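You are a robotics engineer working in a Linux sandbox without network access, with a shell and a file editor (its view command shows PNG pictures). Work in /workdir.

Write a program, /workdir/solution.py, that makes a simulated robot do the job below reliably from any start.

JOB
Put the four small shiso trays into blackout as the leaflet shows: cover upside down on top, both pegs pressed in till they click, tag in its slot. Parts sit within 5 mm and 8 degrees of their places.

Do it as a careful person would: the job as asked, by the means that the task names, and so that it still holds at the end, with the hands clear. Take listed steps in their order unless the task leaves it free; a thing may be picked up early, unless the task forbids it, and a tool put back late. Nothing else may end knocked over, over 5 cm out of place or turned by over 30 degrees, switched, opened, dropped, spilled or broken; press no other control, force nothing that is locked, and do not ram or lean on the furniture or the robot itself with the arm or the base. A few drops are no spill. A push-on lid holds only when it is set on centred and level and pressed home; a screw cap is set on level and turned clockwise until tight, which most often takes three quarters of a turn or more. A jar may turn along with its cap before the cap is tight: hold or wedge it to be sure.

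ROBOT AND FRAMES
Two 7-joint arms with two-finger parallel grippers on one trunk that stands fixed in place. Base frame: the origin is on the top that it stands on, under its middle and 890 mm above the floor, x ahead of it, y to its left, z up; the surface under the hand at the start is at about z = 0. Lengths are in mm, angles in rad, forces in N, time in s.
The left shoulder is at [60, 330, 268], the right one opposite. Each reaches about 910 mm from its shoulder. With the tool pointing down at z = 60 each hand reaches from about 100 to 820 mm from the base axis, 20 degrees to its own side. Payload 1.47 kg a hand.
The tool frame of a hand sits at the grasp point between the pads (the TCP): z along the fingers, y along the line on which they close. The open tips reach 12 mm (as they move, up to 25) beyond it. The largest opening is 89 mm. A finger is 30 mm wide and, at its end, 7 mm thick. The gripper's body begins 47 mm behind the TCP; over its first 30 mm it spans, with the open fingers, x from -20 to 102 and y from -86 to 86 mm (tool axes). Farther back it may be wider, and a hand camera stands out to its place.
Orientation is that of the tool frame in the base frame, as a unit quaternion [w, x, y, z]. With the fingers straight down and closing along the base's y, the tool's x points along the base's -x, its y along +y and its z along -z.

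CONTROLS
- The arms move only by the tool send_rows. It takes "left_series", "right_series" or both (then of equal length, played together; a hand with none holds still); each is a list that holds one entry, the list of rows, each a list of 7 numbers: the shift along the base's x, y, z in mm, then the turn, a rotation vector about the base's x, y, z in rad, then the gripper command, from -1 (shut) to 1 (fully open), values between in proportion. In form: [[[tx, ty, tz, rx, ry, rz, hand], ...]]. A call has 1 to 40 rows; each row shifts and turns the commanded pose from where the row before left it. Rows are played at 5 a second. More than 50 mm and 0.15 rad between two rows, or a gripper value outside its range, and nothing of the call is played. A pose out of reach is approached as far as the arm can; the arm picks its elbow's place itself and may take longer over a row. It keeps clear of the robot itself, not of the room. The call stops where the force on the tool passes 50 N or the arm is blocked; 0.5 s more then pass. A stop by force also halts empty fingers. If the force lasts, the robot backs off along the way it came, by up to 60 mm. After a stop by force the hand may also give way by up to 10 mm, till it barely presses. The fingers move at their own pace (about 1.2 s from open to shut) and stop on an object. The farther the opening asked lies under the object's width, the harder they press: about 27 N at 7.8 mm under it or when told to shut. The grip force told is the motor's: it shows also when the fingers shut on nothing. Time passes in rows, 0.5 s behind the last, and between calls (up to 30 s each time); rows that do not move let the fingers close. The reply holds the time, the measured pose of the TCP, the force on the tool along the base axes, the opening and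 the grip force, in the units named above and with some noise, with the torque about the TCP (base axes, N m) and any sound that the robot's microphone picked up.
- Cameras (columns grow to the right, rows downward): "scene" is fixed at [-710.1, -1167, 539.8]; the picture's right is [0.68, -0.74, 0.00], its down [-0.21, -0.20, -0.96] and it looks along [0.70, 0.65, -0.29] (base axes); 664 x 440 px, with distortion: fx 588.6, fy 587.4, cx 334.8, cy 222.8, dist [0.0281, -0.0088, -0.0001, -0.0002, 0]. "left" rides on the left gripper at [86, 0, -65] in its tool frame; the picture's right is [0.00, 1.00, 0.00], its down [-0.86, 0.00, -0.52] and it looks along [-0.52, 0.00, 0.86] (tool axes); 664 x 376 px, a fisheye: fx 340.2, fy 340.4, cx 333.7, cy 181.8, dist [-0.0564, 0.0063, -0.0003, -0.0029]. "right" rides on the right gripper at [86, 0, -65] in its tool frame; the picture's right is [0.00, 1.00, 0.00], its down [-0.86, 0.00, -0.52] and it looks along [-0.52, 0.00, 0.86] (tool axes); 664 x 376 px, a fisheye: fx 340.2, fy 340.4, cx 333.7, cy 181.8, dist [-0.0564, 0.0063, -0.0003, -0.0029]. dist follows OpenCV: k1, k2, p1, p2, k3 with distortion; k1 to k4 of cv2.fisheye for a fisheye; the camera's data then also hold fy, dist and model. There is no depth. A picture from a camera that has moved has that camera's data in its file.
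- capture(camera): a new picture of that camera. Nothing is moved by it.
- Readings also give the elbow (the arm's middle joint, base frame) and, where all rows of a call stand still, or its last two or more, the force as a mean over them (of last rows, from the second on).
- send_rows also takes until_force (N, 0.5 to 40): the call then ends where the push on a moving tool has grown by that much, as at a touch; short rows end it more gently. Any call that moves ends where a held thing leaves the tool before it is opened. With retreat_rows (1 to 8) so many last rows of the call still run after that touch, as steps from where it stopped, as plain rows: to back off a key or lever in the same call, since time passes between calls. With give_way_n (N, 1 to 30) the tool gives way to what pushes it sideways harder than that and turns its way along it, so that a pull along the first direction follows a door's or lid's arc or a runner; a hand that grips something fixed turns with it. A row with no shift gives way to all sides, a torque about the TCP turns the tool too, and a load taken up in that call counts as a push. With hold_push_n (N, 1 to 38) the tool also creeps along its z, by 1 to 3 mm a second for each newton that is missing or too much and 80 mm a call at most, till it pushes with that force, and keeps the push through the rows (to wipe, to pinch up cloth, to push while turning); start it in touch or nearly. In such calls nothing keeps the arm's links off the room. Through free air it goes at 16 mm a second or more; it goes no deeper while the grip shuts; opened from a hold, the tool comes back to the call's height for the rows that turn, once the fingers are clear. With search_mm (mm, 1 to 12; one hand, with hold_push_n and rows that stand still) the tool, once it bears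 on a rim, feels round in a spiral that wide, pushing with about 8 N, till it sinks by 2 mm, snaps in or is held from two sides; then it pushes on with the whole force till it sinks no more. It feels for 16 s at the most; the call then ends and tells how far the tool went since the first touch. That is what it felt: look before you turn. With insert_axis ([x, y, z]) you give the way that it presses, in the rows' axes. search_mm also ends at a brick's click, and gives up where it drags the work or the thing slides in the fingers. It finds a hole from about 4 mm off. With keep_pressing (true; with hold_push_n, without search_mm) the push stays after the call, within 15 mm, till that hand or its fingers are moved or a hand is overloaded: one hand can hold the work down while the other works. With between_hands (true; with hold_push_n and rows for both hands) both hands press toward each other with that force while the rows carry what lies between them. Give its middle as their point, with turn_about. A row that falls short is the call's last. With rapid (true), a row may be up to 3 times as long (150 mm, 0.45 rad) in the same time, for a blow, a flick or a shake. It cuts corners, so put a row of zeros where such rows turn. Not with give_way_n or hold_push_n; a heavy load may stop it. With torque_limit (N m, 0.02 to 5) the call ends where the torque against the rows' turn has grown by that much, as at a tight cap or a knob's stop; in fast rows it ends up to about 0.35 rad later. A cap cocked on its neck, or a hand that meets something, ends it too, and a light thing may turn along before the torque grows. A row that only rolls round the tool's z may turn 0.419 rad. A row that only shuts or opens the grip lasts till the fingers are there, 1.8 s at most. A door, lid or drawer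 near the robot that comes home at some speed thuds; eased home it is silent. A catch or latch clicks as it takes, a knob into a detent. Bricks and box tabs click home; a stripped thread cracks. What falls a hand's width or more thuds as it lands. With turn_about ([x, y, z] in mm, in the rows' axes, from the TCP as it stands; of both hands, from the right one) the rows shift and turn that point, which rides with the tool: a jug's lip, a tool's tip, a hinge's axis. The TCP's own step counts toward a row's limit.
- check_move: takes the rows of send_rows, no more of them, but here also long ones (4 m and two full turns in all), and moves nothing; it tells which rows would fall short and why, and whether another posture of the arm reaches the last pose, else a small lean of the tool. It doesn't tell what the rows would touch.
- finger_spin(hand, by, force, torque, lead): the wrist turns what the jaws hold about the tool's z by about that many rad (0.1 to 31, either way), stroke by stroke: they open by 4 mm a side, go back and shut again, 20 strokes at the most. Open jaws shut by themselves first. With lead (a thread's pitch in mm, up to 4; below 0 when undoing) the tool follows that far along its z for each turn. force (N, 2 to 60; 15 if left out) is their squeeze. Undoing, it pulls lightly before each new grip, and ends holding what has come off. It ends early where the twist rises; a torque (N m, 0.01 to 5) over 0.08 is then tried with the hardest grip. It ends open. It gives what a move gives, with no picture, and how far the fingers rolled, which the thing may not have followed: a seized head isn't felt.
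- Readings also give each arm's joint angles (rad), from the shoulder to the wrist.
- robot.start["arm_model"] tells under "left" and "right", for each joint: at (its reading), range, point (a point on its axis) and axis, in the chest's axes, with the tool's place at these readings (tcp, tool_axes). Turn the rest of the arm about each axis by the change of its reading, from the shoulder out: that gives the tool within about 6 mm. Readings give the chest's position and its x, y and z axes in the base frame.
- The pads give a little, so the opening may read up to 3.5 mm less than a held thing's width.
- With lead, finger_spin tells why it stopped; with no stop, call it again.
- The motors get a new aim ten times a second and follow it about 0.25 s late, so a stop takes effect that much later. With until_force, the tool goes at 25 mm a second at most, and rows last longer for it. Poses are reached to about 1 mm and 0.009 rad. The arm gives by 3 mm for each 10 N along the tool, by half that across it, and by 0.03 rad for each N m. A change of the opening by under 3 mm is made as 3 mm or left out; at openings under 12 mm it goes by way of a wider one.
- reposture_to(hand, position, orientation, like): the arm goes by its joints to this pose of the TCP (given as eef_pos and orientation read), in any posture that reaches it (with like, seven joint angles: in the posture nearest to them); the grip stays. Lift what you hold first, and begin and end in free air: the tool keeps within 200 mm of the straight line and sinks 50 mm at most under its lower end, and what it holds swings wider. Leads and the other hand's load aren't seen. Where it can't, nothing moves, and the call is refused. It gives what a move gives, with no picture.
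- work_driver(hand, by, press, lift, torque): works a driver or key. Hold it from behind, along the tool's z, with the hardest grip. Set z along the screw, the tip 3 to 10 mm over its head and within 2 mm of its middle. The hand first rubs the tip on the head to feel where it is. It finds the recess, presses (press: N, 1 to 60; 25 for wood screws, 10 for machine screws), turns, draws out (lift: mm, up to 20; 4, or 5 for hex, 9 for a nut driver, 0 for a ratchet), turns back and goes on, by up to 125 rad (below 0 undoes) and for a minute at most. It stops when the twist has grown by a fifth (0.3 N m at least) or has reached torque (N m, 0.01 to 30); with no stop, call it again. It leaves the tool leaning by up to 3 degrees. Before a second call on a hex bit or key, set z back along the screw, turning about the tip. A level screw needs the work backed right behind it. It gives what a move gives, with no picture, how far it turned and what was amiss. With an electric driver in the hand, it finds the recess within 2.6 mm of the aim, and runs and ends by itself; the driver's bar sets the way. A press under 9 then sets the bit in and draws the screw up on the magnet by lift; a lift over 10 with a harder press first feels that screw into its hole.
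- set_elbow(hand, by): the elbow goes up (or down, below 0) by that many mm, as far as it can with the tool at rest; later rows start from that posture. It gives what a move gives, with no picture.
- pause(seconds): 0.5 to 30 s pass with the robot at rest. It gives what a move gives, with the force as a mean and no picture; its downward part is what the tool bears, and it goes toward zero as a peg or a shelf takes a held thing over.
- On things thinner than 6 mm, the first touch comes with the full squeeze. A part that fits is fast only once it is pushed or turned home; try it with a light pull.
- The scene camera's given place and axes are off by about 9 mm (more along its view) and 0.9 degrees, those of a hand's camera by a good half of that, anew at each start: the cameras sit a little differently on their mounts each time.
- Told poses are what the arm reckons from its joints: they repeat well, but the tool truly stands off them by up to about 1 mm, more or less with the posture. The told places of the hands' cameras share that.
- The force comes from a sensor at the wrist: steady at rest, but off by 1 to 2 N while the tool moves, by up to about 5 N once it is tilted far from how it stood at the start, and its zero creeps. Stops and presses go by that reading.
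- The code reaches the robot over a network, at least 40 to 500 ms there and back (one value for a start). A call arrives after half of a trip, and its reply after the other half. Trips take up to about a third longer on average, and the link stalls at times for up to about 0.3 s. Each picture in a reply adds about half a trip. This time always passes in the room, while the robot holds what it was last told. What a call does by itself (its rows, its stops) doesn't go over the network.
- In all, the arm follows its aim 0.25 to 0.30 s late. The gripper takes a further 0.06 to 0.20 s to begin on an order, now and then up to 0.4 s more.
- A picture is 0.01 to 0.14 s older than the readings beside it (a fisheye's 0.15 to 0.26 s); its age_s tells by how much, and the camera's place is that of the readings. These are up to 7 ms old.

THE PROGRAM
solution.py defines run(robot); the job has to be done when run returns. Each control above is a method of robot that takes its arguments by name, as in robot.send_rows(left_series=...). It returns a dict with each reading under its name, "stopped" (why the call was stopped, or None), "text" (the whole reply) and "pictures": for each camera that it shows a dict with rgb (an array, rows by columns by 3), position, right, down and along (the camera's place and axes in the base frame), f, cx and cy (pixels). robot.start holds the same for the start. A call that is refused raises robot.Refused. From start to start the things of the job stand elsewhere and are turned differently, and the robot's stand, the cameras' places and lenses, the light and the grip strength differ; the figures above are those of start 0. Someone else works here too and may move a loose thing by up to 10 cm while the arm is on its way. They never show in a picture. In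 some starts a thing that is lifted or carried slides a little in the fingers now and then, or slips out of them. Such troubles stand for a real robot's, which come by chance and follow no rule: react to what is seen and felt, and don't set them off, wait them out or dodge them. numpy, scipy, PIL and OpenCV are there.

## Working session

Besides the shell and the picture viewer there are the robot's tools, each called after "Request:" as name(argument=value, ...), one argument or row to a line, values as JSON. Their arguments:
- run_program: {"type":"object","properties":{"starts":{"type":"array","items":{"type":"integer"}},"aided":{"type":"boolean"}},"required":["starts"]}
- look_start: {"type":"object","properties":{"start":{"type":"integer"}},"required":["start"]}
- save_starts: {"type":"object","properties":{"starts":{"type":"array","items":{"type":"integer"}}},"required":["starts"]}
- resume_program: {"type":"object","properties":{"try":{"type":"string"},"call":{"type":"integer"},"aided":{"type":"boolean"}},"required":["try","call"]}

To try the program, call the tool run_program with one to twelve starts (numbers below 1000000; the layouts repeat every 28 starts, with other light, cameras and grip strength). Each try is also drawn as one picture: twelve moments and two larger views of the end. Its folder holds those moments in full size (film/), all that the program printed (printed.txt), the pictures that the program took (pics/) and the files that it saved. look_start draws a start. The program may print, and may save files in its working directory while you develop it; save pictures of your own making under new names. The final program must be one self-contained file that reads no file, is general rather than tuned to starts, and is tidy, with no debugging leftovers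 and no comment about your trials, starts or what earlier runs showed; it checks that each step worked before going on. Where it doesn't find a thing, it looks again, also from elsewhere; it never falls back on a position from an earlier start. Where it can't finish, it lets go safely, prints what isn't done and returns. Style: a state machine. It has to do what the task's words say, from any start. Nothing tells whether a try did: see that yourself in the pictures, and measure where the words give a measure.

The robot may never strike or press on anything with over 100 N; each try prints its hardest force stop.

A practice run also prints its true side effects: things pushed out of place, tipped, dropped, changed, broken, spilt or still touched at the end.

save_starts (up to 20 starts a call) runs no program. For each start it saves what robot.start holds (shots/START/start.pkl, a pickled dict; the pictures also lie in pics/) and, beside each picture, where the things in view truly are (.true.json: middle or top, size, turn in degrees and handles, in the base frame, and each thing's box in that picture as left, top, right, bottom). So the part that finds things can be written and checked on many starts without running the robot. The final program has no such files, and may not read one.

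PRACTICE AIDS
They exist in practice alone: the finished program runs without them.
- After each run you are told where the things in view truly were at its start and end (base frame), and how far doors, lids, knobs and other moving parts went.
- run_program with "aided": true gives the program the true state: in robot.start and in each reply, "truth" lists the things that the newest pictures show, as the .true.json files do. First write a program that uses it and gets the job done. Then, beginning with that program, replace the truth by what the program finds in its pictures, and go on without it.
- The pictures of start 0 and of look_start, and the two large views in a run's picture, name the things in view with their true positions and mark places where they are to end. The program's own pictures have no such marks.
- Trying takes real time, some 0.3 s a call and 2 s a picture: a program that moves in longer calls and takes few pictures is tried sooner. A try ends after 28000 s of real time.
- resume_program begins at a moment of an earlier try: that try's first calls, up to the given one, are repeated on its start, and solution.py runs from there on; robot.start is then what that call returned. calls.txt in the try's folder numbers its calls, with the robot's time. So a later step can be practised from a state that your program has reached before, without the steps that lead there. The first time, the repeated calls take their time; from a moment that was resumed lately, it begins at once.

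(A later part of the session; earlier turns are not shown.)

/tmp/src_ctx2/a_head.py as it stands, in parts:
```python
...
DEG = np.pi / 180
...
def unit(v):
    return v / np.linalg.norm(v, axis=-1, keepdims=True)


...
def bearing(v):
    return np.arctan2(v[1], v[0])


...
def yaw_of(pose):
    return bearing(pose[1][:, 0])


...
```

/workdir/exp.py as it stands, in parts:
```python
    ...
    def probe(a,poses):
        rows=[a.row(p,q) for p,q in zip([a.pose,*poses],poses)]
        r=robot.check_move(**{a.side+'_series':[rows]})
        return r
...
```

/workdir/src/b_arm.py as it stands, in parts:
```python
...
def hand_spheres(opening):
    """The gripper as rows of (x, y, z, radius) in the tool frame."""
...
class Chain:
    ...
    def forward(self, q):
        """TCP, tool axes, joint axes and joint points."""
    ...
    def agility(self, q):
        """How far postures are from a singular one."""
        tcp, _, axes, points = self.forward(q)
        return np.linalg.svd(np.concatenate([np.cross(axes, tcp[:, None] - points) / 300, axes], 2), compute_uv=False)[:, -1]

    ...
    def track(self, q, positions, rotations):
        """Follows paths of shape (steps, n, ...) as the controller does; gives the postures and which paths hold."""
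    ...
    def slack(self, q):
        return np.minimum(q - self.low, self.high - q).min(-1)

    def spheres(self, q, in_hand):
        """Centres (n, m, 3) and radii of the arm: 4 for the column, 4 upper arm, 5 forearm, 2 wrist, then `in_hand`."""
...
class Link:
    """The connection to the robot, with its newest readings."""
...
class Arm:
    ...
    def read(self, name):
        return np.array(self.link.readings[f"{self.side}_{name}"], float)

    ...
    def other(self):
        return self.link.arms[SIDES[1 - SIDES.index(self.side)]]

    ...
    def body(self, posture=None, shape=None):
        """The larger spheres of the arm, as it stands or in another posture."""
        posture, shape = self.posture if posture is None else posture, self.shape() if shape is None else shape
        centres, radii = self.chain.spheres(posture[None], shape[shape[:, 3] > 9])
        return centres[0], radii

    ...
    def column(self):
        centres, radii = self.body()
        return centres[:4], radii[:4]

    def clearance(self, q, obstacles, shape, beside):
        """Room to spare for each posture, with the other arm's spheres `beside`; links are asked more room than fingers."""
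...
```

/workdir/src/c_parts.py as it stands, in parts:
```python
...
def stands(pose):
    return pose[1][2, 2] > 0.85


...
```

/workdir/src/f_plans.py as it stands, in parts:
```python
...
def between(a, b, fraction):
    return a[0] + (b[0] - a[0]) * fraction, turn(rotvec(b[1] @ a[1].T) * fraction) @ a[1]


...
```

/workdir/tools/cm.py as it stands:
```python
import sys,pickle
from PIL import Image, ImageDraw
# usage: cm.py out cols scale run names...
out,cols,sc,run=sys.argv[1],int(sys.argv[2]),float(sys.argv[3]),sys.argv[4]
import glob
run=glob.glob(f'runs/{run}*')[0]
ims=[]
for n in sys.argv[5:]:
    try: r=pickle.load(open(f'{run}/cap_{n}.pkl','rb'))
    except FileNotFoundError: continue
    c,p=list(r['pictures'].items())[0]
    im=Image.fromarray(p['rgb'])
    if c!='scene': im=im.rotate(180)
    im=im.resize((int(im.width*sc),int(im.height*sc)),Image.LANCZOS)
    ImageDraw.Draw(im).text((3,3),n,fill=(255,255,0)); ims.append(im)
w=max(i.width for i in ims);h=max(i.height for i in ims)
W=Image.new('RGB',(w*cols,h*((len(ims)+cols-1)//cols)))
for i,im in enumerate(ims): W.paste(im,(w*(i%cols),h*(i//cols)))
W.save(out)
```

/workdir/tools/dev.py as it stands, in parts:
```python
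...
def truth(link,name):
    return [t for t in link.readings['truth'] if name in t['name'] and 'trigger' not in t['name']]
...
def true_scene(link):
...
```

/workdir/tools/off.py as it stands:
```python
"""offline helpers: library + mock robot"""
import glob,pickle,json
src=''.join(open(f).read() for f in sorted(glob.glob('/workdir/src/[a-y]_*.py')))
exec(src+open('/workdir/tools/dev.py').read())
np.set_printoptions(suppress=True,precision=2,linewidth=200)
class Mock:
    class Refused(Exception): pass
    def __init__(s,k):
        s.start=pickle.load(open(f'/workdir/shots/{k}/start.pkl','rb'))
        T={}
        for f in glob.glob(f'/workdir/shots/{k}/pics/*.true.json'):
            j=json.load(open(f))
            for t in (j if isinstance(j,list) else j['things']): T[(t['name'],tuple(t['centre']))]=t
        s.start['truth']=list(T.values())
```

```bash
cd /workdir; cat > /tmp/p1.py <<'E'
exec(open('/workdir/tools/off.py').read())
import re
out=pickle.load(open(glob.glob('runs/026*/probe.pkl')[0],'rb'))
link=Link(Mock(3)); L,R=link.arms['left'],link.arms['right']
for o in out:
    m=re.search(r'row (\d): (.*?); short by ([\d.]+) mm',o['text'])
    a,b=(R,L) if o['kind']=='other' else (L,R)
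    q,qo=(o['qr'],o['ql']) if a is R else (o['ql'],o['qr'])
    if not m: print(o['kind'],o['text'][:80]); continue
    k=int(m[1])-1; short=float(m[3]); p0=[o['start']]+o['poses']; A,B=p0[k],p0[k+1]
    stop=B[0]+unit(A[0]-B[0])*short
    way=p0[:k+1]+[(stop,B[1])]
    P=np.array([between(u,v,f)[0] for u,v in zip(way,way[1:]) for f in np.linspace(0,1,12)]); Rr=np.array([B[1]]*len(P))
    tr,g=a.chain.track(q[None],P[:,None],Rr[:,None]); qe=tr[-1]
    sh=hand_spheres(o['w']); c,r=a.chain.spheres(qe,sh); c=c[0]
    if a is R:
        cb,rb=b.body(qo,hand_spheres(89)); d=np.linalg.norm(c[:,None]-cb,axis=-1)-r[:,None]-rb
    else:
        d=np.linalg.norm(c[:,None]-c[:8],axis=-1)-r[:,None]-r[:8]; d[:10]=999; d[10:13,4:]=999
    i,j=np.unravel_index(d.argmin(),d.shape)
    rel=stop-L.chain.base
    print(o['kind'],o.get('tilt',''),f"J1 {o['ql'][0]:.1f} yaw {yaw_of(B)/DEG:.0f} z {B[0][2]:.0f} b {bearing(rel)/DEG:.0f} row{k+1} rad {np.hypot(*rel[:2]):.0f} gap {d.min():.0f} mine {i if i<15 else sh[i-15].round().tolist()} other {j}",m[2][:45],g[0],f'slack {a.chain.slack(qe)[0]:.2f}')
E
python3 /tmp/p1.py
```

```text
other  J1 -0.7 yaw 180 z 60 b -10 row2 rad 182 gap 22 mine [90.0, 0.0, -79.0, 23.0] other 1 the arm would meet the robot's body True slack 1.24
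other  J1 -0.7 yaw 180 z 60 b -45 row2 rad 175 gap 55 mine [90.0, 0.0, -79.0, 23.0] other 1 the arm would meet the other arm True slack 1.26
other  J1 -0.7 yaw 180 z 60 b -75 row2 rad 182 gap 50 mine 14 other 4 the arm would meet the other arm True slack 0.99
other  J1 -0.7 yaw 180 z 130 b -10 row2 rad 185 gap 19 mine [90.0, 0.0, -79.0, 23.0] other 3 the arm would meet the other arm True slack 1.27
other  J1 -0.7 yaw 180 z 130 b -45 row2 rad 181 gap 51 mine [90.0, 0.0, -79.0, 23.0] other 3 the arm would meet the other arm True slack 1.29
other  J1 -0.7 yaw 180 z 130 b -75 row2 rad 182 gap 49 mine 13 other 4 the arm would meet the other arm True slack 1.04
other  J1 -0.7 yaw 180 z 220 b -10 row2 rad 201 gap 23 mine [90.0, 0.0, -79.0, 23.0] other 3 the arm would meet the other arm True slack 1.12
other  J1 -0.7 yaw 180 z 220 b -45 row2 rad 211 gap 60 mine [90.0, 0.0, -79.0, 23.0] other 4 the arm would meet the other arm True slack 1.25
other  J1 -0.7 yaw 180 z 220 b -75 row2 rad 195 gap 55 mine [0.0, 24.0, -100.0, 33.0] other 4 the arm would meet the other arm True slack 1.12
other  J1 -0.7 yaw -90 z 60 b -10 row2 rad 177 gap 55 mine [0.0, 42.0, -165.0, 15.0] other 3 the arm would meet the other arm True slack 0.19
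other  J1 -0.7 yaw -90 z 60 b -45 row2 rad 177 gap 57 mine 13 other 3 the arm would meet the other arm True slack 0.12
other  J1 -0.7 yaw -90 z 60 b -75 row2 rad 182 gap 50 mine 14 other 4 the arm would meet the other arm True slack -0.07
other  J1 -0.7 yaw -90 z 130 b -10 row2 rad 153 gap 28 mine [0.0, 42.0, -165.0, 15.0] other 3 the arm would meet the other arm True slack 0.14
other  J1 -0.7 yaw -90 z 130 b -45 row2 rad 181 gap 62 mine [0.0, 14.0, -130.0, 38.0] other 3 the arm would meet the other arm True slack 0.12
other  J1 -0.7 yaw -90 z 130 b -75 row2 rad 183 gap 50 mine 13 other 4 the arm would meet the other arm True slack -0.04
other  J1 -0.7 yaw -90 z 220 b -10 row2 rad 165 gap 29 mine [0.0, 54.0, -48.0, 11.0] other 3 the arm would meet the other arm True slack 0.16
other  J1 -0.7 yaw -90 z 220 b -45 row2 rad 187 gap 69 mine [0.0, 33.0, -68.0, 26.0] other 3 the arm would meet the other arm True slack 0.14
other  J1 -0.7 yaw -90 z 220 b -75 row2 rad 201 gap 58 mine [-42.0, 0.0, -112.0, 21.0] other 4 the arm would meet the other arm True slack 0.02
other  J1 -0.7 yaw 90 z 60 b -10 row2 rad 156 gap 36 mine 13 other 3 the arm would meet the other arm True slack 1.25
other  J1 -0.7 yaw 90 z 60 b -45 row2 rad 177 gap 57 mine [90.0, 0.0, -79.0, 23.0] other 1 the arm would meet the other arm True slack 1.26
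other  J1 -0.7 yaw 90 z 60 b -75 row2 rad 183 gap 26 mine [90.0, 0.0, -79.0, 23.0] other 1 the arm would meet the other arm True slack 0.99
other  J1 -0.7 yaw 90 z 130 b -10 row2 rad 150 gap 26 mine [0.0, -14.0, -130.0, 38.0] other 3 the arm would meet the other arm True slack 1.33
other  J1 -0.7 yaw 90 z 130 b -45 row2 rad 186 gap 55 mine [90.0, 0.0, -79.0, 23.0] other 3 the arm would meet the other arm True slack 1.28
other  J1 -0.7 yaw 90 z 130 b -75 row2 rad 204 gap 38 mine [90.0, 0.0, -79.0, 23.0] other 3 the arm would meet the other arm True slack 0.96
other  J1 -0.7 yaw 90 z 220 b -10 row2 rad 165 gap 29 mine [0.0, -54.0, -48.0, 11.0] other 3 the arm would meet the other arm True slack 1.16
other  J1 -0.7 yaw 90 z 220 b -45 row2 rad 192 gap 52 mine [90.0, 0.0, -79.0, 23.0] other 3 the arm would meet the other arm True slack 1.40
other  J1 -0.7 yaw 90 z 220 b -75 row2 rad 253 gap 68 mine [90.0, 0.0, -79.0, 23.0] other 4 the arm would meet the other arm True slack 0.93
other  J1 0.5 yaw 180 z 60 b -47 row1 rad 408 gap -6 mine 13 other 24 the arm would meet the other arm True slack 0.83
other  J1 0.5 yaw 180 z 60 b -45 row2 rad 120 gap 0 mine 13 other 3 the arm would meet the robot's body True slack 1.41
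other  J1 0.5 yaw 180 z 60 b -75 row2 rad 132 gap 12 mine 13 other 3 the arm would meet the other arm True slack 1.19
other  J1 0.5 yaw 180 z 130 b -45 row1 rad 399 gap -15 mine [0.0, 0.0, -170.0, 42.0] other 24 the arm would meet the other arm True slack 0.84
other  J1 0.5 yaw 180 z 130 b -45 row2 rad 134 gap 15 mine [0.0, 14.0, -130.0, 38.0] other 3 the arm would meet the other arm True slack 1.41
other  J1 0.5 yaw 180 z 130 b -75 row2 rad 141 gap 18 mine [0.0, 42.0, -165.0, 15.0] other 3 the arm would meet the other arm True slack 1.20
other  J1 0.5 yaw 180 z 220 b -43 row1 rad 383 gap -29 mine [0.0, 14.0, -130.0, 38.0] other 24 the arm would meet the other arm True slack 0.87
other  J1 0.5 yaw 180 z 220 b -45 row2 rad 150 gap 17 mine [90.0, 0.0, -79.0, 23.0] other 3 the arm would meet the other arm True slack 1.37
other  J1 0.5 yaw 180 z 220 b -75 row2 rad 147 gap 12 mine [0.0, 55.0, -48.0, 11.0] other 3 the arm would meet the other arm True slack 1.31
other  J1 0.5 yaw -90 z 60 b -47 row1 rad 408 gap -5 mine 13 other 24 the arm would meet the other arm True slack 0.57
other  J1 0.5 yaw -90 z 60 b -45 row2 rad 117 gap -3 mine 13 other 3 the arm would meet the robot's body True slack -0.08
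other  J1 0.5 yaw -90 z 60 b -75 row2 rad 130 gap 10 mine 13 other 3 the arm would meet the other arm True slack -0.22
other  J1 0.5 yaw -90 z 130 b -45 row1 rad 399 gap -15 mine [0.0, 0.0, -170.0, 42.0] other 24 the arm would meet the other arm True slack 0.55
other  J1 0.5 yaw -90 z 130 b -45 row2 rad 117 gap -2 mine [0.0, 14.0, -130.0, 38.0] other 3 the arm would meet the other arm True slack -0.07
other  J1 0.5 yaw -90 z 130 b -75 row2 rad 146 gap 16 mine [-42.0, 0.0, -112.0, 21.0] other 3 the arm would meet the other arm True slack -0.16
other  J1 0.5 yaw -90 z 220 b -43 row1 rad 383 gap -37 mine [0.0, -14.0, -130.0, 38.0] other 24 the arm would meet the other arm True slack 0.52
other  J1 0.5 yaw -90 z 220 b -45 row2 rad 127 gap 10 mine [0.0, 33.0, -68.0, 26.0] other 3 the arm would meet the other arm True slack -0.03
other  J1 0.5 yaw -90 z 220 b -75 row2 rad 140 gap 16 mine [-42.0, 0.0, -92.0, 21.0] other 3 the arm would meet the other arm True slack -0.12
other  J1 0.5 yaw 90 z 60 b -47 row1 rad 408 gap -5 mine 13 other 24 the arm would meet the other arm True slack 1.05
other  J1 0.5 yaw 90 z 60 b -45 row2 rad 123 gap 3 mine 13 other 3 the arm would meet the robot's body True slack 1.40
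other  J1 0.5 yaw 90 z 60 b -75 row2 rad 170 gap 14 mine [90.0, 0.0, -79.0, 23.0] other 1 the arm would meet the robot's body True slack 1.04
other  J1 0.5 yaw 90 z 130 b -45 row1 rad 399 gap -14 mine [0.0, 0.0, -170.0, 42.0] other 24 the arm would meet the other arm True slack 1.13
other  J1 0.5 yaw 90 z 130 b -45 row2 rad 120 gap 1 mine [0.0, -14.0, -130.0, 38.0] other 3 the arm would meet the other arm True slack 1.46
other  J1 0.5 yaw 90 z 130 b -75 row2 rad 170 gap 9 mine [90.0, 0.0, -79.0, 23.0] other 3 the arm would meet the other arm True slack 1.08
other  J1 0.5 yaw 90 z 220 b -43 row1 rad 383 gap -37 mine [0.0, 14.0, -130.0, 38.0] other 24 the arm would meet the other arm True slack 1.27
other  J1 0.5 yaw 90 z 220 b -45 row2 rad 128 gap 1 mine [90.0, 0.0, -79.0, 23.0] other 3 the arm would meet the other arm True slack 1.57
other  J1 0.5 yaw 90 z 220 b -75 row2 rad 174 gap 0 mine [90.0, 0.0, -79.0, 23.0] other 3 the arm would meet the other arm True slack 1.20
other  J1 1.3 yaw 180 z 60 b -18 row1 rad 307 gap -67 mine 8 other 21 the arm would meet the other arm True slack 0.99
other  J1 1.3 yaw 180 z 60 b -45 row2 rad 299 gap -61 mine 10 other 19 joint 1 at its end (1 is at the shoulder) True slack 1.02
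other  J1 1.3 yaw 180 z 60 b -61 row1 rad 441 gap -9 mine 12 other 34 the arm would meet the other arm True slack 0.71
other  J1 1.3 yaw 180 z 130 b -18 row1 rad 307 gap -61 mine 8 other 30 the arm would meet the other arm True slack 0.99
other  J1 1.3 yaw 180 z 130 b -45 row2 rad 290 gap -66 mine 10 other 21 joint 1 at its end (1 is at the shoulder) True slack 1.06
other  J1 1.3 yaw 180 z 130 b -62 row1 rad 435 gap -6 mine [0.0, 0.0, -170.0, 42.0] other 17 the arm would meet the other arm True slack 0.74
other  J1 1.3 yaw 180 z 220 b -17 row1 rad 306 gap -61 mine 8 other 13 the arm would meet the other arm True slack 1.00
other  J1 1.3 yaw 180 z 220 b -45 row2 rad 276 gap -66 mine 10 other 13 joint 1 at its end (1 is at the shoulder) True slack 1.09
other  J1 1.3 yaw 180 z 220 b -62 row1 rad 431 gap -18 mine [0.0, 14.0, -130.0, 38.0] other 17 the arm would meet the other arm True slack 0.81
other  J1 1.3 yaw -90 z 60 b -18 row1 rad 307 gap -54 mine 7 other 34 the arm would meet the other arm True slack 0.25
other  J1 1.3 yaw -90 z 60 b -54 row1 rad 409 gap -16 mine 12 other 20 the arm would meet the other arm True slack 0.59
other  J1 1.3 yaw -90 z 60 b -61 row1 rad 446 gap -8 mine 12 other 35 the arm would meet the other arm True slack 0.69
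other  J1 1.3 yaw -90 z 130 b -18 row1 rad 307 gap -37 mine 7 other 34 the arm would meet the other arm True slack 0.26
other  J1 1.3 yaw -90 z 130 b -53 row1 rad 393 gap -19 mine 12 other 20 the arm would meet the other arm True slack 0.56
other  J1 1.3 yaw -90 z 130 b -61 row1 rad 445 gap -2 mine 12 other 30 the arm would meet the other arm True slack 0.69
other  J1 1.3 yaw -90 z 220 b -17 row1 rad 307 gap -30 mine 7 other 34 the arm would meet the other arm True slack 0.28
other  J1 1.3 yaw -90 z 220 b -45 row2 rad 287 gap -54 mine 10 other 13 joint 1, 7 at its end (1 is at the shoulder) True slack 0.29
other  J1 1.3 yaw -90 z 220 b -62 row1 rad 426 gap -22 mine [0.0, 24.0, -100.0, 33.0] other 16 the arm would meet the other arm True slack 0.65
other  J1 1.3 yaw 90 z 60 b -18 row1 rad 307 gap -55 mine 7 other 34 the arm would meet the other arm True slack 1.33
other  J1 1.3 yaw 90 z 60 b -45 row2 rad 300 gap -46 mine 10 other 19 joint 1 at its end (1 is at the shoulder) True slack 1.03
other  J1 1.3 yaw 90 z 60 b -61 row1 rad 445 gap -8 mine 12 other 35 the arm would meet the other arm True slack 0.72
other  J1 1.3 yaw 90 z 130 b -18 row1 rad 307 gap -37 mine 7 other 34 the arm would meet the other arm True slack 1.40
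other  J1 1.3 yaw 90 z 130 b -45 row2 rad 290 gap -55 mine 10 other 21 joint 1 at its end (1 is at the shoulder) True slack 1.09
other  J1 1.3 yaw 90 z 130 b -61 row1 rad 442 gap -2 mine 12 other 30 the arm would meet the other arm True slack 0.76
other  J1 1.3 yaw 90 z 220 b -17 row1 rad 306 gap -35 mine 7 other 34 the arm would meet the other arm True slack 1.20
other  J1 1.3 yaw 90 z 220 b -45 row2 rad 277 gap -60 mine 10 other 13 joint 1 at its end (1 is at the shoulder) True slack 1.24
other  J1 1.3 yaw 90 z 220 b -62 row1 rad 426 gap -22 mine [0.0, -24.0, -100.0, 33.0] other 16 the arm would meet the other arm True slack 0.81
self (0, 0, 1) J1 0.4 yaw 180 z 70 b 0 row2 rad 182 gap -18 mine 11 other 3 the arm would meet the robot's body True slack -0.05
self (0, 0, 1) J1 0.4 yaw 180 z 70 b -30 row2 rad 160 gap -40 mine 11 other 3 joint 2, 4 at its end (1 is at the shoulder) True slack -0.13
self (0, 0, 1) J1 0.4 yaw 180 z 70 b -60 row2 rad 160 gap -38 mine 11 other 3 joint 2, 4 at its end (1 is at the shoulder) True slack -0.12
self (0, 0, 1) J1 0.4 yaw 180 z 130 b 0 row2 rad 174 gap 8 mine [90.0, 0.0, -79.0, 23.0] other 3 the arm would meet the robot's body True slack 0.05
self (0, 0, 1) J1 0.4 yaw 180 z 130 b -30 row2 rad 148 gap -6 mine 11 other 3 the arm would meet the robot's body True slack -0.01
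self (0, 0, 1) J1 0.4 yaw 180 z 130 b -60 row2 rad 126 gap -15 mine 11 other 3 the arm would meet the robot's body True slack -0.04
self (0, 0, -1) J1 0.3 yaw -0 z 70 b 0 row2 rad 160 gap -40 mine 11 other 3 joint 2, 4 at its end (1 is at the shoulder) True slack -0.13
self (0, 0, -1) J1 0.3 yaw -0 z 70 b -30 row2 rad 160 gap -40 mine 11 other 3 joint 2, 4 at its end (1 is at the shoulder) True slack -0.13
self (0, 0, -1) J1 0.3 yaw -0 z 70 b -60 row2 rad 159 gap -37 mine 11 other 3 joint 2, 4 at its end (1 is at the shoulder) True slack -0.12
self (0, 0, -1) J1 0.3 yaw -0 z 130 b 0 row2 rad 130 gap -15 mine 11 other 3 the arm would meet the robot's body True slack -0.04
self (0, 0, -1) J1 0.3 yaw -0 z 130 b -30 row2 rad 144 gap -8 mine 11 other 3 the arm would meet the robot's body True slack -0.02
self (0, 0, -1) J1 0.3 yaw -0 z 130 b -60 row2 rad 123 gap -15 mine 11 other 3 the arm would meet the robot's body True slack -0.04
self (25, 0, 1) J1 1.1 yaw 180 z 70 b 0 row2 rad 130 gap 3 mine [90.0, 0.0, -79.0, 23.0] other 2 the arm would meet the robot's body True slack 0.17
self (25, 0, 1) J1 1.1 yaw 180 z 70 b -30 row2 rad 126 gap 9 mine [90.0, 0.0, -79.0, 23.0] other 2 the arm would meet the robot's body True slack 0.11
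self (25, 0, 1) J1 1.1 yaw 180 z 70 b -60 row2 rad 104 gap -14 mine 11 other 3 the arm would meet the robot's body True slack -0.04
self (25, 0, 1) J1 1.1 yaw 180 z 130 b 0 row2 rad 139 gap 0 mine [90.0, 0.0, -79.0, 23.0] other 3 the arm would meet the robot's body True slack 0.28
self (25, 0, 1) J1 1.1 yaw 180 z 130 b -30 row2 rad 125 gap -4 mine [90.0, 0.0, -79.0, 23.0] other 3 the arm would meet the robot's body True slack 0.20
self (25, 0, 1) J1 1.1 yaw 180 z 130 b -60 row2 rad 110 gap 5 mine [90.0, 0.0, -79.0, 23.0] other 3 the arm would meet the robot's body True slack 0.09
self (25, 0, -1) J1 0.3 yaw -0 z 70 b 0 row2 rad 108 gap 17 mine 11 other 3 the arm would meet the robot's body True slack 0.07
self (25, 0, -1) J1 0.3 yaw -0 z 70 b -30 row2 rad 111 gap 12 mine 11 other 3 the arm would meet the robot's body True slack 0.05
self (25, 0, -1) J1 0.3 yaw -0 z 70 b -60 row2 rad 109 gap -8 mine 11 other 3 the arm would meet the robot's body True slack -0.02
self (25, 0, -1) J1 0.3 yaw -0 z 130 b 0 row2 rad 97 gap 11 mine [-42.0, 0.0, -92.0, 21.0] other 3 the arm would meet the robot's body True slack 0.15
self (25, 0, -1) J1 0.3 yaw -0 z 130 b -30 row2 rad 99 gap 13 mine [-42.0, 0.0, -92.0, 21.0] other 3 the arm would meet the robot's body True slack 0.13
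self (25, 0, -1) J1 0.3 yaw -0 z 130 b -60 row2 rad 101 gap 12 mine [0.0, -54.0, -48.0, 11.0] other 2 the arm would meet the robot's body True slack 0.08
self (45, 0, 1) J1 2.0 yaw 180 z 70 b 0 row2 rad 112 gap 25 mine [90.0, 0.0, -79.0, 23.0] other 2 the arm would meet the robot's body True slack 0.26
self (45, 0, 1) J1 2.0 yaw 180 z 70 b -30 row2 rad 115 gap 29 mine [90.0, 0.0, -79.0, 23.0] other 2 the arm would meet the robot's body True slack 0.32
self (45, 0, 1) J1 2.0 yaw 180 z 70 b -60 row2 rad 104 gap 21 mine [90.0, 0.0, -79.0, 23.0] other 2 the arm would meet the robot's body True slack 0.19
self (45, 0, 1) J1 2.0 yaw 180 z 130 b 0 row2 rad 101 gap 0 mine [90.0, 0.0, -79.0, 23.0] other 3 the arm would meet the robot's body True slack 0.38
self (45, 0, 1) J1 2.0 yaw 180 z 130 b -30 row2 rad 103 gap 3 mine [90.0, 0.0, -79.0, 23.0] other 3 the arm would meet the robot's body True slack 0.34
self (45, 0, 1) J1 2.0 yaw 180 z 130 b -60 row2 rad 93 gap -4 mine [90.0, 0.0, -79.0, 23.0] other 3 the arm would meet the robot's body True slack 0.22
self (45, 0, -1) J1 0.3 yaw -0 z 70 b 0 row2 rad 112 gap 31 mine [-12.0, 14.0, 22.0, 4.0] other 0 the arm would meet the robot's body True slack 0.34
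self (45, 0, -1) J1 0.3 yaw -0 z 70 b -30 row2 rad 115 gap 29 mine [-12.0, -14.0, 22.0, 4.0] other 0 the arm would meet the robot's body True slack 0.32
self (45, 0, -1) J1 0.3 yaw -0 z 70 b -60 row2 rad 103 gap 23 mine [-12.0, -14.0, 22.0, 4.0] other 0 the arm would meet the robot's body True slack 0.19
self (45, 0, -1) J1 0.3 yaw -0 z 130 b 0 row2 rad 101 gap 23 mine [-12.0, 14.0, 22.0, 4.0] other 1 the arm would meet the robot's body True slack 0.36
self (45, 0, -1) J1 0.3 yaw -0 z 130 b -30 row2 rad 103 gap 20 mine [-12.0, -14.0, 22.0, 4.0] other 1 the arm would meet the robot's body True slack 0.33
self (45, 0, -1) J1 0.3 yaw -0 z 130 b -60 row2 rad 93 gap 15 mine [-9.0, -16.0, 8.0, 6.0] other 1 the arm would meet the robot's body True slack 0.22
self (40, -90, 1) J1 0.4 yaw 90 z 70 b 0 row2 rad 129 gap 8 mine 11 other 3 the arm would meet the robot's body True slack 0.04
self (40, -90, 1) J1 0.4 yaw 90 z 70 b -30 row2 rad 111 gap 24 mine [90.0, 0.0, -79.0, 23.0] other 2 the arm would meet the robot's body True slack 0.15
self (40, -90, 1) J1 0.4 yaw 90 z 70 b -60 row2 rad 107 gap 13 mine [90.0, 0.0, -79.0, 23.0] other 2 the arm would meet the robot's body True slack 0.21
self (40, -90, 1) J1 0.4 yaw 90 z 130 b 0 row2 rad 129 gap 16 mine [0.0, -54.0, -48.0, 11.0] other 2 the arm would meet the robot's body True slack 0.11
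self (40, -90, 1) J1 0.4 yaw 90 z 130 b -30 row2 rad 100 gap -1 mine [90.0, 0.0, -79.0, 23.0] other 3 the arm would meet the robot's body True slack 0.19
self (40, -90, 1) J1 0.4 yaw 90 z 130 b -60 row2 rad 97 gap -11 mine [90.0, 0.0, -79.0, 23.0] other 3 the arm would meet the robot's body True slack 0.27
self (40, -90, -1) J1 0.7 yaw -90 z 70 b 0 row2 rad 130 gap 11 mine 11 other 3 the arm would meet the robot's body True slack 0.05
self (40, -90, -1) J1 0.7 yaw -90 z 70 b -30 row2 rad 111 gap 30 mine [-12.0, 14.0, 22.0, 4.0] other 0 the arm would meet the robot's body True slack 0.15
self (40, -90, -1) J1 0.7 yaw -90 z 70 b -60 row2 rad 107 gap 22 mine [-12.0, 14.0, 22.0, 4.0] other 0 the arm would meet the robot's body True slack 0.23
self (40, -90, -1) J1 0.7 yaw -90 z 130 b 0 row2 rad 129 gap 16 mine [0.0, 54.0, -48.0, 11.0] other 2 the arm would meet the robot's body True slack 0.12
self (40, -90, -1) J1 0.7 yaw -90 z 130 b -30 row2 rad 99 gap 21 mine [-9.0, 16.0, 8.0, 6.0] other 1 the arm would meet the robot's body True slack 0.19
self (40, -90, -1) J1 0.7 yaw -90 z 130 b -60 row2 rad 96 gap 14 mine [-12.0, 14.0, 22.0, 4.0] other 1 the arm would meet the robot's body True slack 0.26
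self (60, -90, 1) J1 0.6 yaw 90 z 70 b 0 row2 rad 136 gap 32 mine [0.0, -54.0, -48.0, 11.0] other 1 the arm would meet the robot's body True slack 0.10
self (60, -90, 1) J1 0.6 yaw 90 z 70 b -30 row2 rad 112 gap 32 mine [6.0, -14.0, 22.0, 4.0] other 0 the arm would meet the robot's body True slack 0.01
self (60, -90, 1) J1 0.6 yaw 90 z 70 b -60 row2 rad 109 gap 24 mine [12.0, -14.0, 22.0, 4.0] other 0 the arm would meet the robot's body True slack -0.08
self (60, -90, 1) J1 0.6 yaw 90 z 130 b 0 row2 rad 123 gap 20 mine [0.0, -54.0, -48.0, 11.0] other 2 the arm would meet the robot's body True slack 0.25
self (60, -90, 1) J1 0.6 yaw 90 z 130 b -30 row2 rad 100 gap 20 mine [90.0, 0.0, -79.0, 23.0] other 3 the arm would meet the robot's body True slack 0.17
self (60, -90, 1) J1 0.6 yaw 90 z 130 b -60 row2 rad 99 gap 16 mine [12.0, -14.0, 22.0, 4.0] other 1 the arm would meet the robot's body True slack 0.07
self (60, -90, -1) J1 0.5 yaw -90 z 70 b 0 row2 rad 136 gap 32 mine [0.0, 54.0, -48.0, 11.0] other 1 the arm would meet the robot's body True slack 0.27
self (60, -90, -1) J1 0.5 yaw -90 z 70 b -30 row2 rad 112 gap 32 mine [-6.0, 13.0, 22.0, 4.0] other 0 the arm would meet the robot's body True slack 0.39
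self (60, -90, -1) J1 0.5 yaw -90 z 70 b -60 row2 rad 108 gap 23 mine [-12.0, 13.0, 22.0, 4.0] other 0 the arm would meet the robot's body True slack 0.48
self (60, -90, -1) J1 0.5 yaw -90 z 130 b 0 row2 rad 123 gap 20 mine [0.0, 54.0, -48.0, 11.0] other 2 the arm would meet the robot's body True slack 0.25
self (60, -90, -1) J1 0.5 yaw -90 z 130 b -30 row2 rad 100 gap 23 mine [-12.0, 13.0, 22.0, 4.0] other 1 the arm would meet the robot's body True slack 0.36
self (60, -90, -1) J1 0.5 yaw -90 z 130 b -60 row2 rad 97 gap 14 mine [-12.0, 13.0, 22.0, 4.0] other 1 the arm would meet the robot's body True slack 0.45
```

```bash
cd /workdir
cat > /tmp/l1.py <<'E'
exec(open('/workdir/tools/off.py').read())
for k in range(28):
    link=Link(Mock(k)); s=true_scene(link)
    f=lambda p:f'({p[0][0]:.0f},{p[0][1]:.0f},{yaw_of(p)/DEG:.0f})'
    pg=lambda p:f'({p[0][0]:.0f},{p[0][1]:.0f},'+('S)' if stands(p) else f'{bearing(p[1][:,2])/DEG:.0f})')
    lf=truth(link,'leaflet')[0]; b=truth(link,'bottle'); b=b[0]
    print(k,'board',f(s.board),'tray',f(s.tray),'cover',f(s.cover),'pegs',*map(pg,s.pegs),'tag',f(s.tag),'leaf',lf['centre'][:2],lf['yaw'],'bot',b['centre'][:2])
c=link.arms['left'].chain; print(c.low,c.high); 
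for a in link.arms.values():
  for q in ([.35,-.45,-1.75,2.1,0,1.3,0],[.35,-.45,-1.75,2.1,-.4,1.2,-1.5],[.35,-.45,-1.75,2.1,.4,1.2,-1.5],[.35,-.3,-1.75,2.1,-.3,1.1,-1.5]):
    t,r,ax,p=a.chain.forward(np.array([q])); print(a.side,t[0],r[0][:,2],r[0][:,0],p[0,3],ax[0,1])
E
python3 /tmp/l1.py
```

```text
0 board (319,-211,0) tray (335,-191,-180) cover (295,-588,113) pegs (185,-7,174) (209,110,-83) tag (182,189,-180) leaf [595.0, -203.0] -91.0 bot [239.0, 363.0]
1 board (325,-200,0) tray (340,-180,-180) cover (284,-564,-112) pegs (171,19,17) (185,145,152) tag (187,200,-180) leaf [595.0, -200.0] -90.0 bot [239.0, 363.0]
2 board (318,-143,-1) tray (334,-123,179) cover (369,-530,90) pegs (185,174,S) (148,121,-179) tag (186,259,179) leaf [595.0, -150.0] -90.0 bot [239.0, 413.0]
3 board (325,-200,0) tray (340,-180,-180) cover (276,-580,-1) pegs (187,115,S) (187,55,S) tag (187,200,-180) leaf [600.0, -198.0] -89.0 bot [239.0, 363.0]
4 board (325,-100,0) tray (317,-66,-82) cover (307,-485,109) pegs (187,215,S) (187,117,-106) tag (187,300,-180) leaf [595.0, -100.0] -90.0 bot [239.0, 463.0]
5 board (325,-200,0) tray (315,-209,-4) cover (313,-570,2) pegs (187,115,S) (208,53,169) tag (187,200,-180) leaf [602.0, -206.0] -89.0 bot [239.0, 363.0]
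6 board (325,-100,0) tray (293,-111,105) cover (320,-503,120) pegs (187,215,S) (178,115,157) tag (187,300,-180) leaf [595.0, -100.0] -90.0 bot [239.0, 463.0]
7 board (313,95,-1) tray (263,56,104) cover (287,-300,173) pegs (183,413,S) (192,254,109) tag (185,498,179) leaf [595.0, 100.0] -90.0 bot [239.0, 663.0]
8 board (318,-234,0) tray (333,-214,-180) cover (318,-603,-165) pegs (208,42,-177) (191,-12,-62) tag (179,166,-180) leaf [597.0, -290.0] -89.0 bot [239.0, 363.0]
9 board (325,-200,0) tray (340,-180,-180) cover (259,-502,91) pegs (187,55,S) (170,-84,-179) tag (187,200,-180) leaf [595.0, -200.0] -90.0 bot [239.0, 363.0]
10 board (325,-200,0) tray (340,-180,-180) cover (379,-572,89) pegs (176,2,95) (171,-142,-128) tag (187,200,-180) leaf [595.0, -200.0] -90.0 bot [239.0, 363.0]
11 board (325,-200,0) tray (340,-180,-180) cover (298,-580,-160) pegs (187,115,S) (187,55,S) tag (187,200,-180) leaf [604.0, -219.0] -90.0 bot [239.0, 363.0]
12 board (312,-125,-1) tray (247,-129,95) cover (290,-515,-20) pegs (182,193,S) (189,83,155) tag (184,278,179) leaf [602.0, -87.0] -91.0 bot [239.0, 463.0]
13 board (325,-200,0) tray (291,-180,-81) cover (342,-604,-75) pegs (187,115,S) (186,-4,-171) tag (187,200,-180) leaf [595.0, -200.0] -90.0 bot [239.0, 363.0]
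14 board (325,-150,0) tray (340,-130,-180) cover (345,-541,67) pegs (187,165,S) (204,77,98) tag (187,250,-180) leaf [595.0, -150.0] -90.0 bot [239.0, 413.0]
15 board (320,-194,0) tray (335,-174,-180) cover (293,-509,109) pegs (185,122,S) (173,-81,-147) tag (185,207,-180) leaf [595.0, -200.0] -90.0 bot [239.0, 363.0]
16 board (318,-156,-1) tray (298,-139,10) cover (287,-501,160) pegs (183,160,S) (183,100,S) tag (184,245,179) leaf [599.0, -135.0] -90.0 bot [239.0, 413.0]
17 board (312,228,-1) tray (286,268,-89) cover (244,-68,-96) pegs (172,584,-125) (118,475,-114) tag (184,631,179) leaf [597.0, 260.0] -89.0 bot [239.0, 763.0]
18 board (325,-100,0) tray (260,-130,94) cover (313,-467,101) pegs (187,215,S) (176,83,164) tag (187,300,-180) leaf [595.0, -100.0] -90.0 bot [239.0, 463.0]
19 board (320,202,0) tray (335,222,-180) cover (232,-120,-88) pegs (190,392,175) (183,458,S) tag (184,603,-180) leaf [600.0, 274.0] -90.0 bot [239.0, 763.0]
20 board (325,-100,0) tray (340,-80,-180) cover (321,-459,179) pegs (187,215,S) (174,63,-59) tag (187,300,-180) leaf [595.0, -100.0] -90.0 bot [239.0, 463.0]
21 board (313,-196,-1) tray (329,-176,179) cover (318,-573,-1) pegs (209,101,164) (125,62,-147) tag (184,207,179) leaf [604.0, -180.0] -90.0 bot [239.0, 363.0]
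22 board (325,-200,0) tray (340,-180,-180) cover (288,-493,103) pegs (180,-52,-63) (200,26,-91) tag (187,200,-180) leaf [604.0, -201.0] -90.0 bot [239.0, 363.0]
23 board (319,-97,0) tray (335,-77,-180) cover (308,-500,97) pegs (131,63,12) (182,112,-47) tag (183,304,-180) leaf [595.0, -100.0] -90.0 bot [239.0, 463.0]
24 board (325,-200,0) tray (340,-180,-180) cover (338,-572,-169) pegs (181,19,-143) (178,-194,36) tag (187,200,-180) leaf [601.0, -215.0] -91.0 bot [239.0, 363.0]
25 board (325,200,0) tray (340,220,-180) cover (247,-114,100) pegs (187,515,S) (187,455,S) tag (187,600,-180) leaf [595.0, 200.0] -90.0 bot [239.0, 763.0]
26 board (324,-145,0) tray (273,-159,87) cover (327,-539,-98) pegs (191,52,-117) (209,166,-17) tag (185,255,-180) leaf [595.0, -100.0] -90.0 bot [239.0, 463.0]
27 board (325,-150,0) tray (340,-130,-180) cover (309,-434,89) pegs (190,63,-107) (219,108,-22) tag (187,250,-180) leaf [595.0, -150.0] -90.0 bot [239.0, 413.0]
[-3.05 -2.02 -3.05 -0.05 -3.05 -1.66 -3.05] [3.05 2.06 3.05 3.16 3.05 3.11 3.05]
left [163.38 708.91 173.28] [ 0.35 -0.39 -0.85] [ 0.28  0.91 -0.31] [-49.84 425.18 527.78] [0.34 0.94 0.  ]
left [ 92.61 755.18 151.39] [ 0.03 -0.21 -0.98] [ 0.95 -0.3   0.09] [-49.84 425.18 527.78] [0.34 0.94 0.  ]
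left [233.55 733.68 218.93] [ 0.68 -0.31 -0.67] [0.73 0.18 0.66] [-49.84 425.18 527.78] [0.34 0.94 0.  ]
left [104.46 777.9  174.09] [ 0.01 -0.09 -1.  ] [ 0.97 -0.25  0.04] [-11.94 411.34 545.17] [0.34 0.94 0.  ]
right [ 163.32 -708.79  173.22] [ 0.35  0.39 -0.85] [ 0.29 -0.91 -0.31] [ -49.78 -425.07  527.77] [-0.34  0.94  0.  ]
right [  92.66 -755.11  151.42] [ 0.03  0.21 -0.98] [0.95 0.3  0.09] [ -49.78 -425.07  527.77] [-0.34  0.94  0.  ]
right [ 233.55 -733.54  218.85] [ 0.68  0.31 -0.67] [ 0.73 -0.18  0.66] [ -49.78 -425.07  527.77] [-0.34  0.94  0.  ]
right [ 104.5  -777.82  174.11] [ 0.01  0.09 -1.  ] [0.97 0.25 0.04] [ -11.88 -411.24  545.15] [-0.34  0.94  0.  ]
```

```bash
cd /workdir; python3 tools/cm.py view/a.png 3 0.75 018 orange0 orange2 orange3 blue0 blue2 blue3 purple0 purple2 pink0 pink2 pink3; python3 tools/cm.py view/b.png 3 0.75 023 s10 s11 s-10 p00 p01 p02 p03 p04 p11 p12 p14 t0
```

```text
(no output)
```

View /workdir/view/a.png

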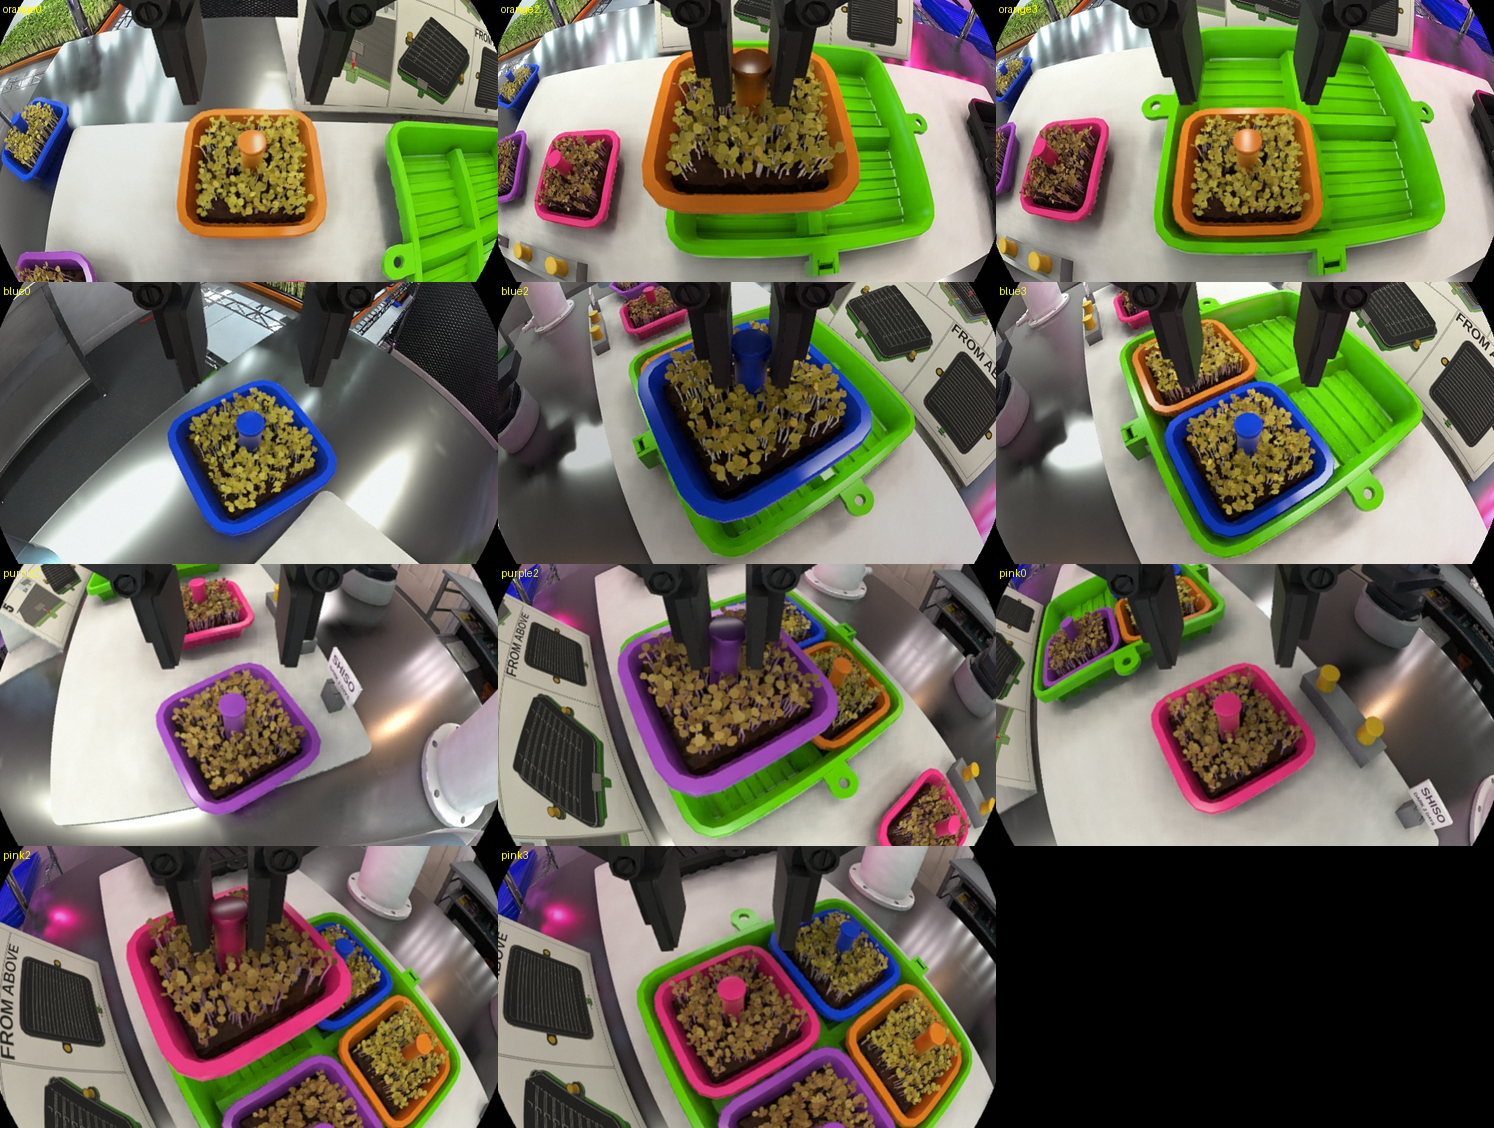

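View /workdir/view/b.png

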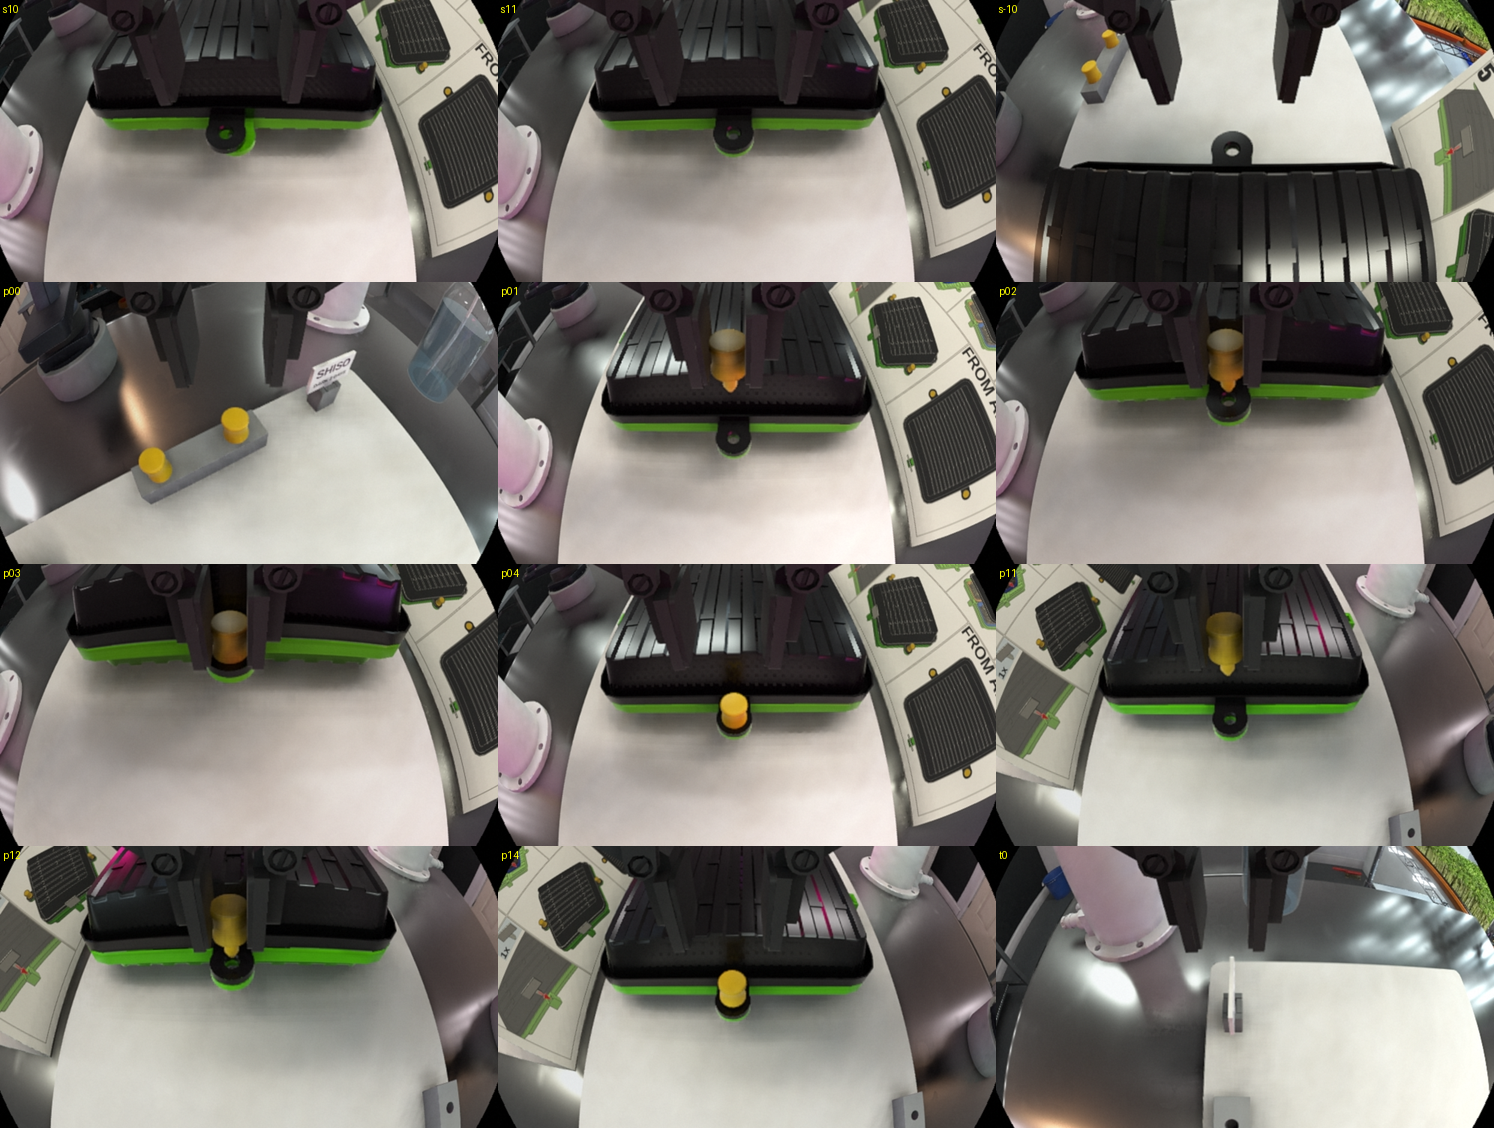

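```bash
cd /workdir; mkdir -p /tmp/src_ctx3; cp src/* /tmp/src_ctx3/; cat > /tmp/l2.py <<'E'
exec(open('/workdir/tools/off.py').read())
link=Link(Mock(3)); a=link.arms['left']; c=a.chain
for tgt in ((70,640,350),(40,620,350)):
  for j1 in (0.0,0.2):
    def f(x):
        q=np.r_[j1,x,-1.2]; t,r,ax,p=c.forward(q[None]); return np.r_[(t[0]-tgt),100*(r[0][:2,2]),0.01*x]
    x=least_squares(f,[-.45,-1.5,2.1,-.3,1.3]).x; q=np.r_[j1,x,-1.2]; t,r,ax,p=c.forward(q[None]); print(q,t[0],r[0][:,0],'elbow',p[0,3],a.clearance(q[None],[],hand_spheres(89),a.other.column()),c.agility(q[None]))
E
python3 /tmp/l2.py
```

```text
[ 0.   -1.15 -0.75  2.13 -0.73  1.93 -1.2 ] [ 70. 640. 350.] [ 0.86 -0.5   0.  ] elbow [-192.31  365.84  421.63] [49.93] [0.5]
[ 0.2  -1.32 -0.72  2.1  -0.83  2.1  -1.2 ] [ 70. 640. 350.] [ 0.78 -0.63  0.  ] elbow [-201.41  418.3   379.41] [40.92] [0.52]
[ 0.   -1.29 -0.69  2.15 -0.77  2.05 -1.2 ] [ 40. 620. 350.] [ 0.85 -0.52  0.  ] elbow [-209.77  363.56  389.03] [43.47] [0.53]
[ 0.2  -1.43 -0.65  2.12 -0.84  2.22 -1.2 ] [ 40. 620. 350.] [ 0.76 -0.65  0.  ] elbow [-212.5   417.44  349.53] [33.96] [0.55]
```

```bash
cd /workdir; cat > /tmp/l2.py <<'E'
exec(open('/workdir/tools/off.py').read())
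link=Link(Mock(3)); a=link.arms['left']; c=a.chain
for q in ([.2,-.55,-1.5,1.85,-.5,1.6,-1.2],[.2,-.6,-1.3,1.9,-.6,1.6,-1.2],[.1,-.65,-1.2,1.9,-.6,1.7,-1.2],[.1,-.7,-1.1,1.9,-.6,1.8,-1.2],[.1,-.7,-1.1,2.0,-.6,1.7,-1.2],[.1,-.7,-1.1,1.95,-.6,1.8,0]):
    q=np.array(q); t,r,ax,p=c.forward(q[None]); print(q,t[0],r[0][:,2],r[0][:,0],'elbow',p[0,3],'wrist',p[0,5],a.clearance(q[None],[],hand_spheres(89),a.other.column()),c.agility(q[None]))
E
python3 /tmp/l2.py
```

```text
[ 0.2  -0.55 -1.5   1.85 -0.5   1.6  -1.2 ] [ 44.95 757.85 258.47] [-0.03 -0.23 -0.97] [ 1.   -0.03 -0.03] elbow [-76.49 411.07 519.68] wrist [ 23.9  747.51 515.66] [65.97] [0.26]
[ 0.2 -0.6 -1.3  1.9 -0.6  1.6 -1.2] [ 99.74 753.79 284.06] [-0.1  -0.11 -0.99] [ 0.97 -0.24 -0.07] elbow [-80.63 410.1  517.7 ] wrist [ 82.45 720.28 539.55] [66.05] [0.3]
[ 0.1  -0.65 -1.2   1.9  -0.6   1.7  -1.2 ] [ 76.01 731.88 303.07] [-0.1  -0.15 -0.98] [ 0.97 -0.22 -0.06] elbow [-96.38 394.83 512.72] wrist [ 58.84 706.29 559.48] [61.49] [0.32]
[ 0.1 -0.7 -1.1  1.9 -0.6  1.8 -1.2] [ 88.82 706.71 323.8 ] [-0.11 -0.16 -0.98] [ 0.95 -0.3  -0.06] elbow [-104.92  393.53  507.39] wrist [ 70.64 688.62 580.78] [56.63] [0.35]
[ 0.1 -0.7 -1.1  2.  -0.6  1.7 -1.2] [112.86 702.14 296.19] [-0.11 -0.14 -0.98] [ 0.94 -0.35 -0.05] elbow [-104.92  393.53  507.39] wrist [ 90.49 681.72 552.66] [61.49] [0.36]
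[ 0.1  -0.7  -1.1   1.95 -0.6   1.8   0.  ] [ 92.73 695.06 308.98] [-0.14 -0.19 -0.97] [ 0.62  0.74 -0.24] elbow [-104.92  393.53  507.39] wrist [ 80.8  685.54 566.8 ] [61.67] [0.36]
```

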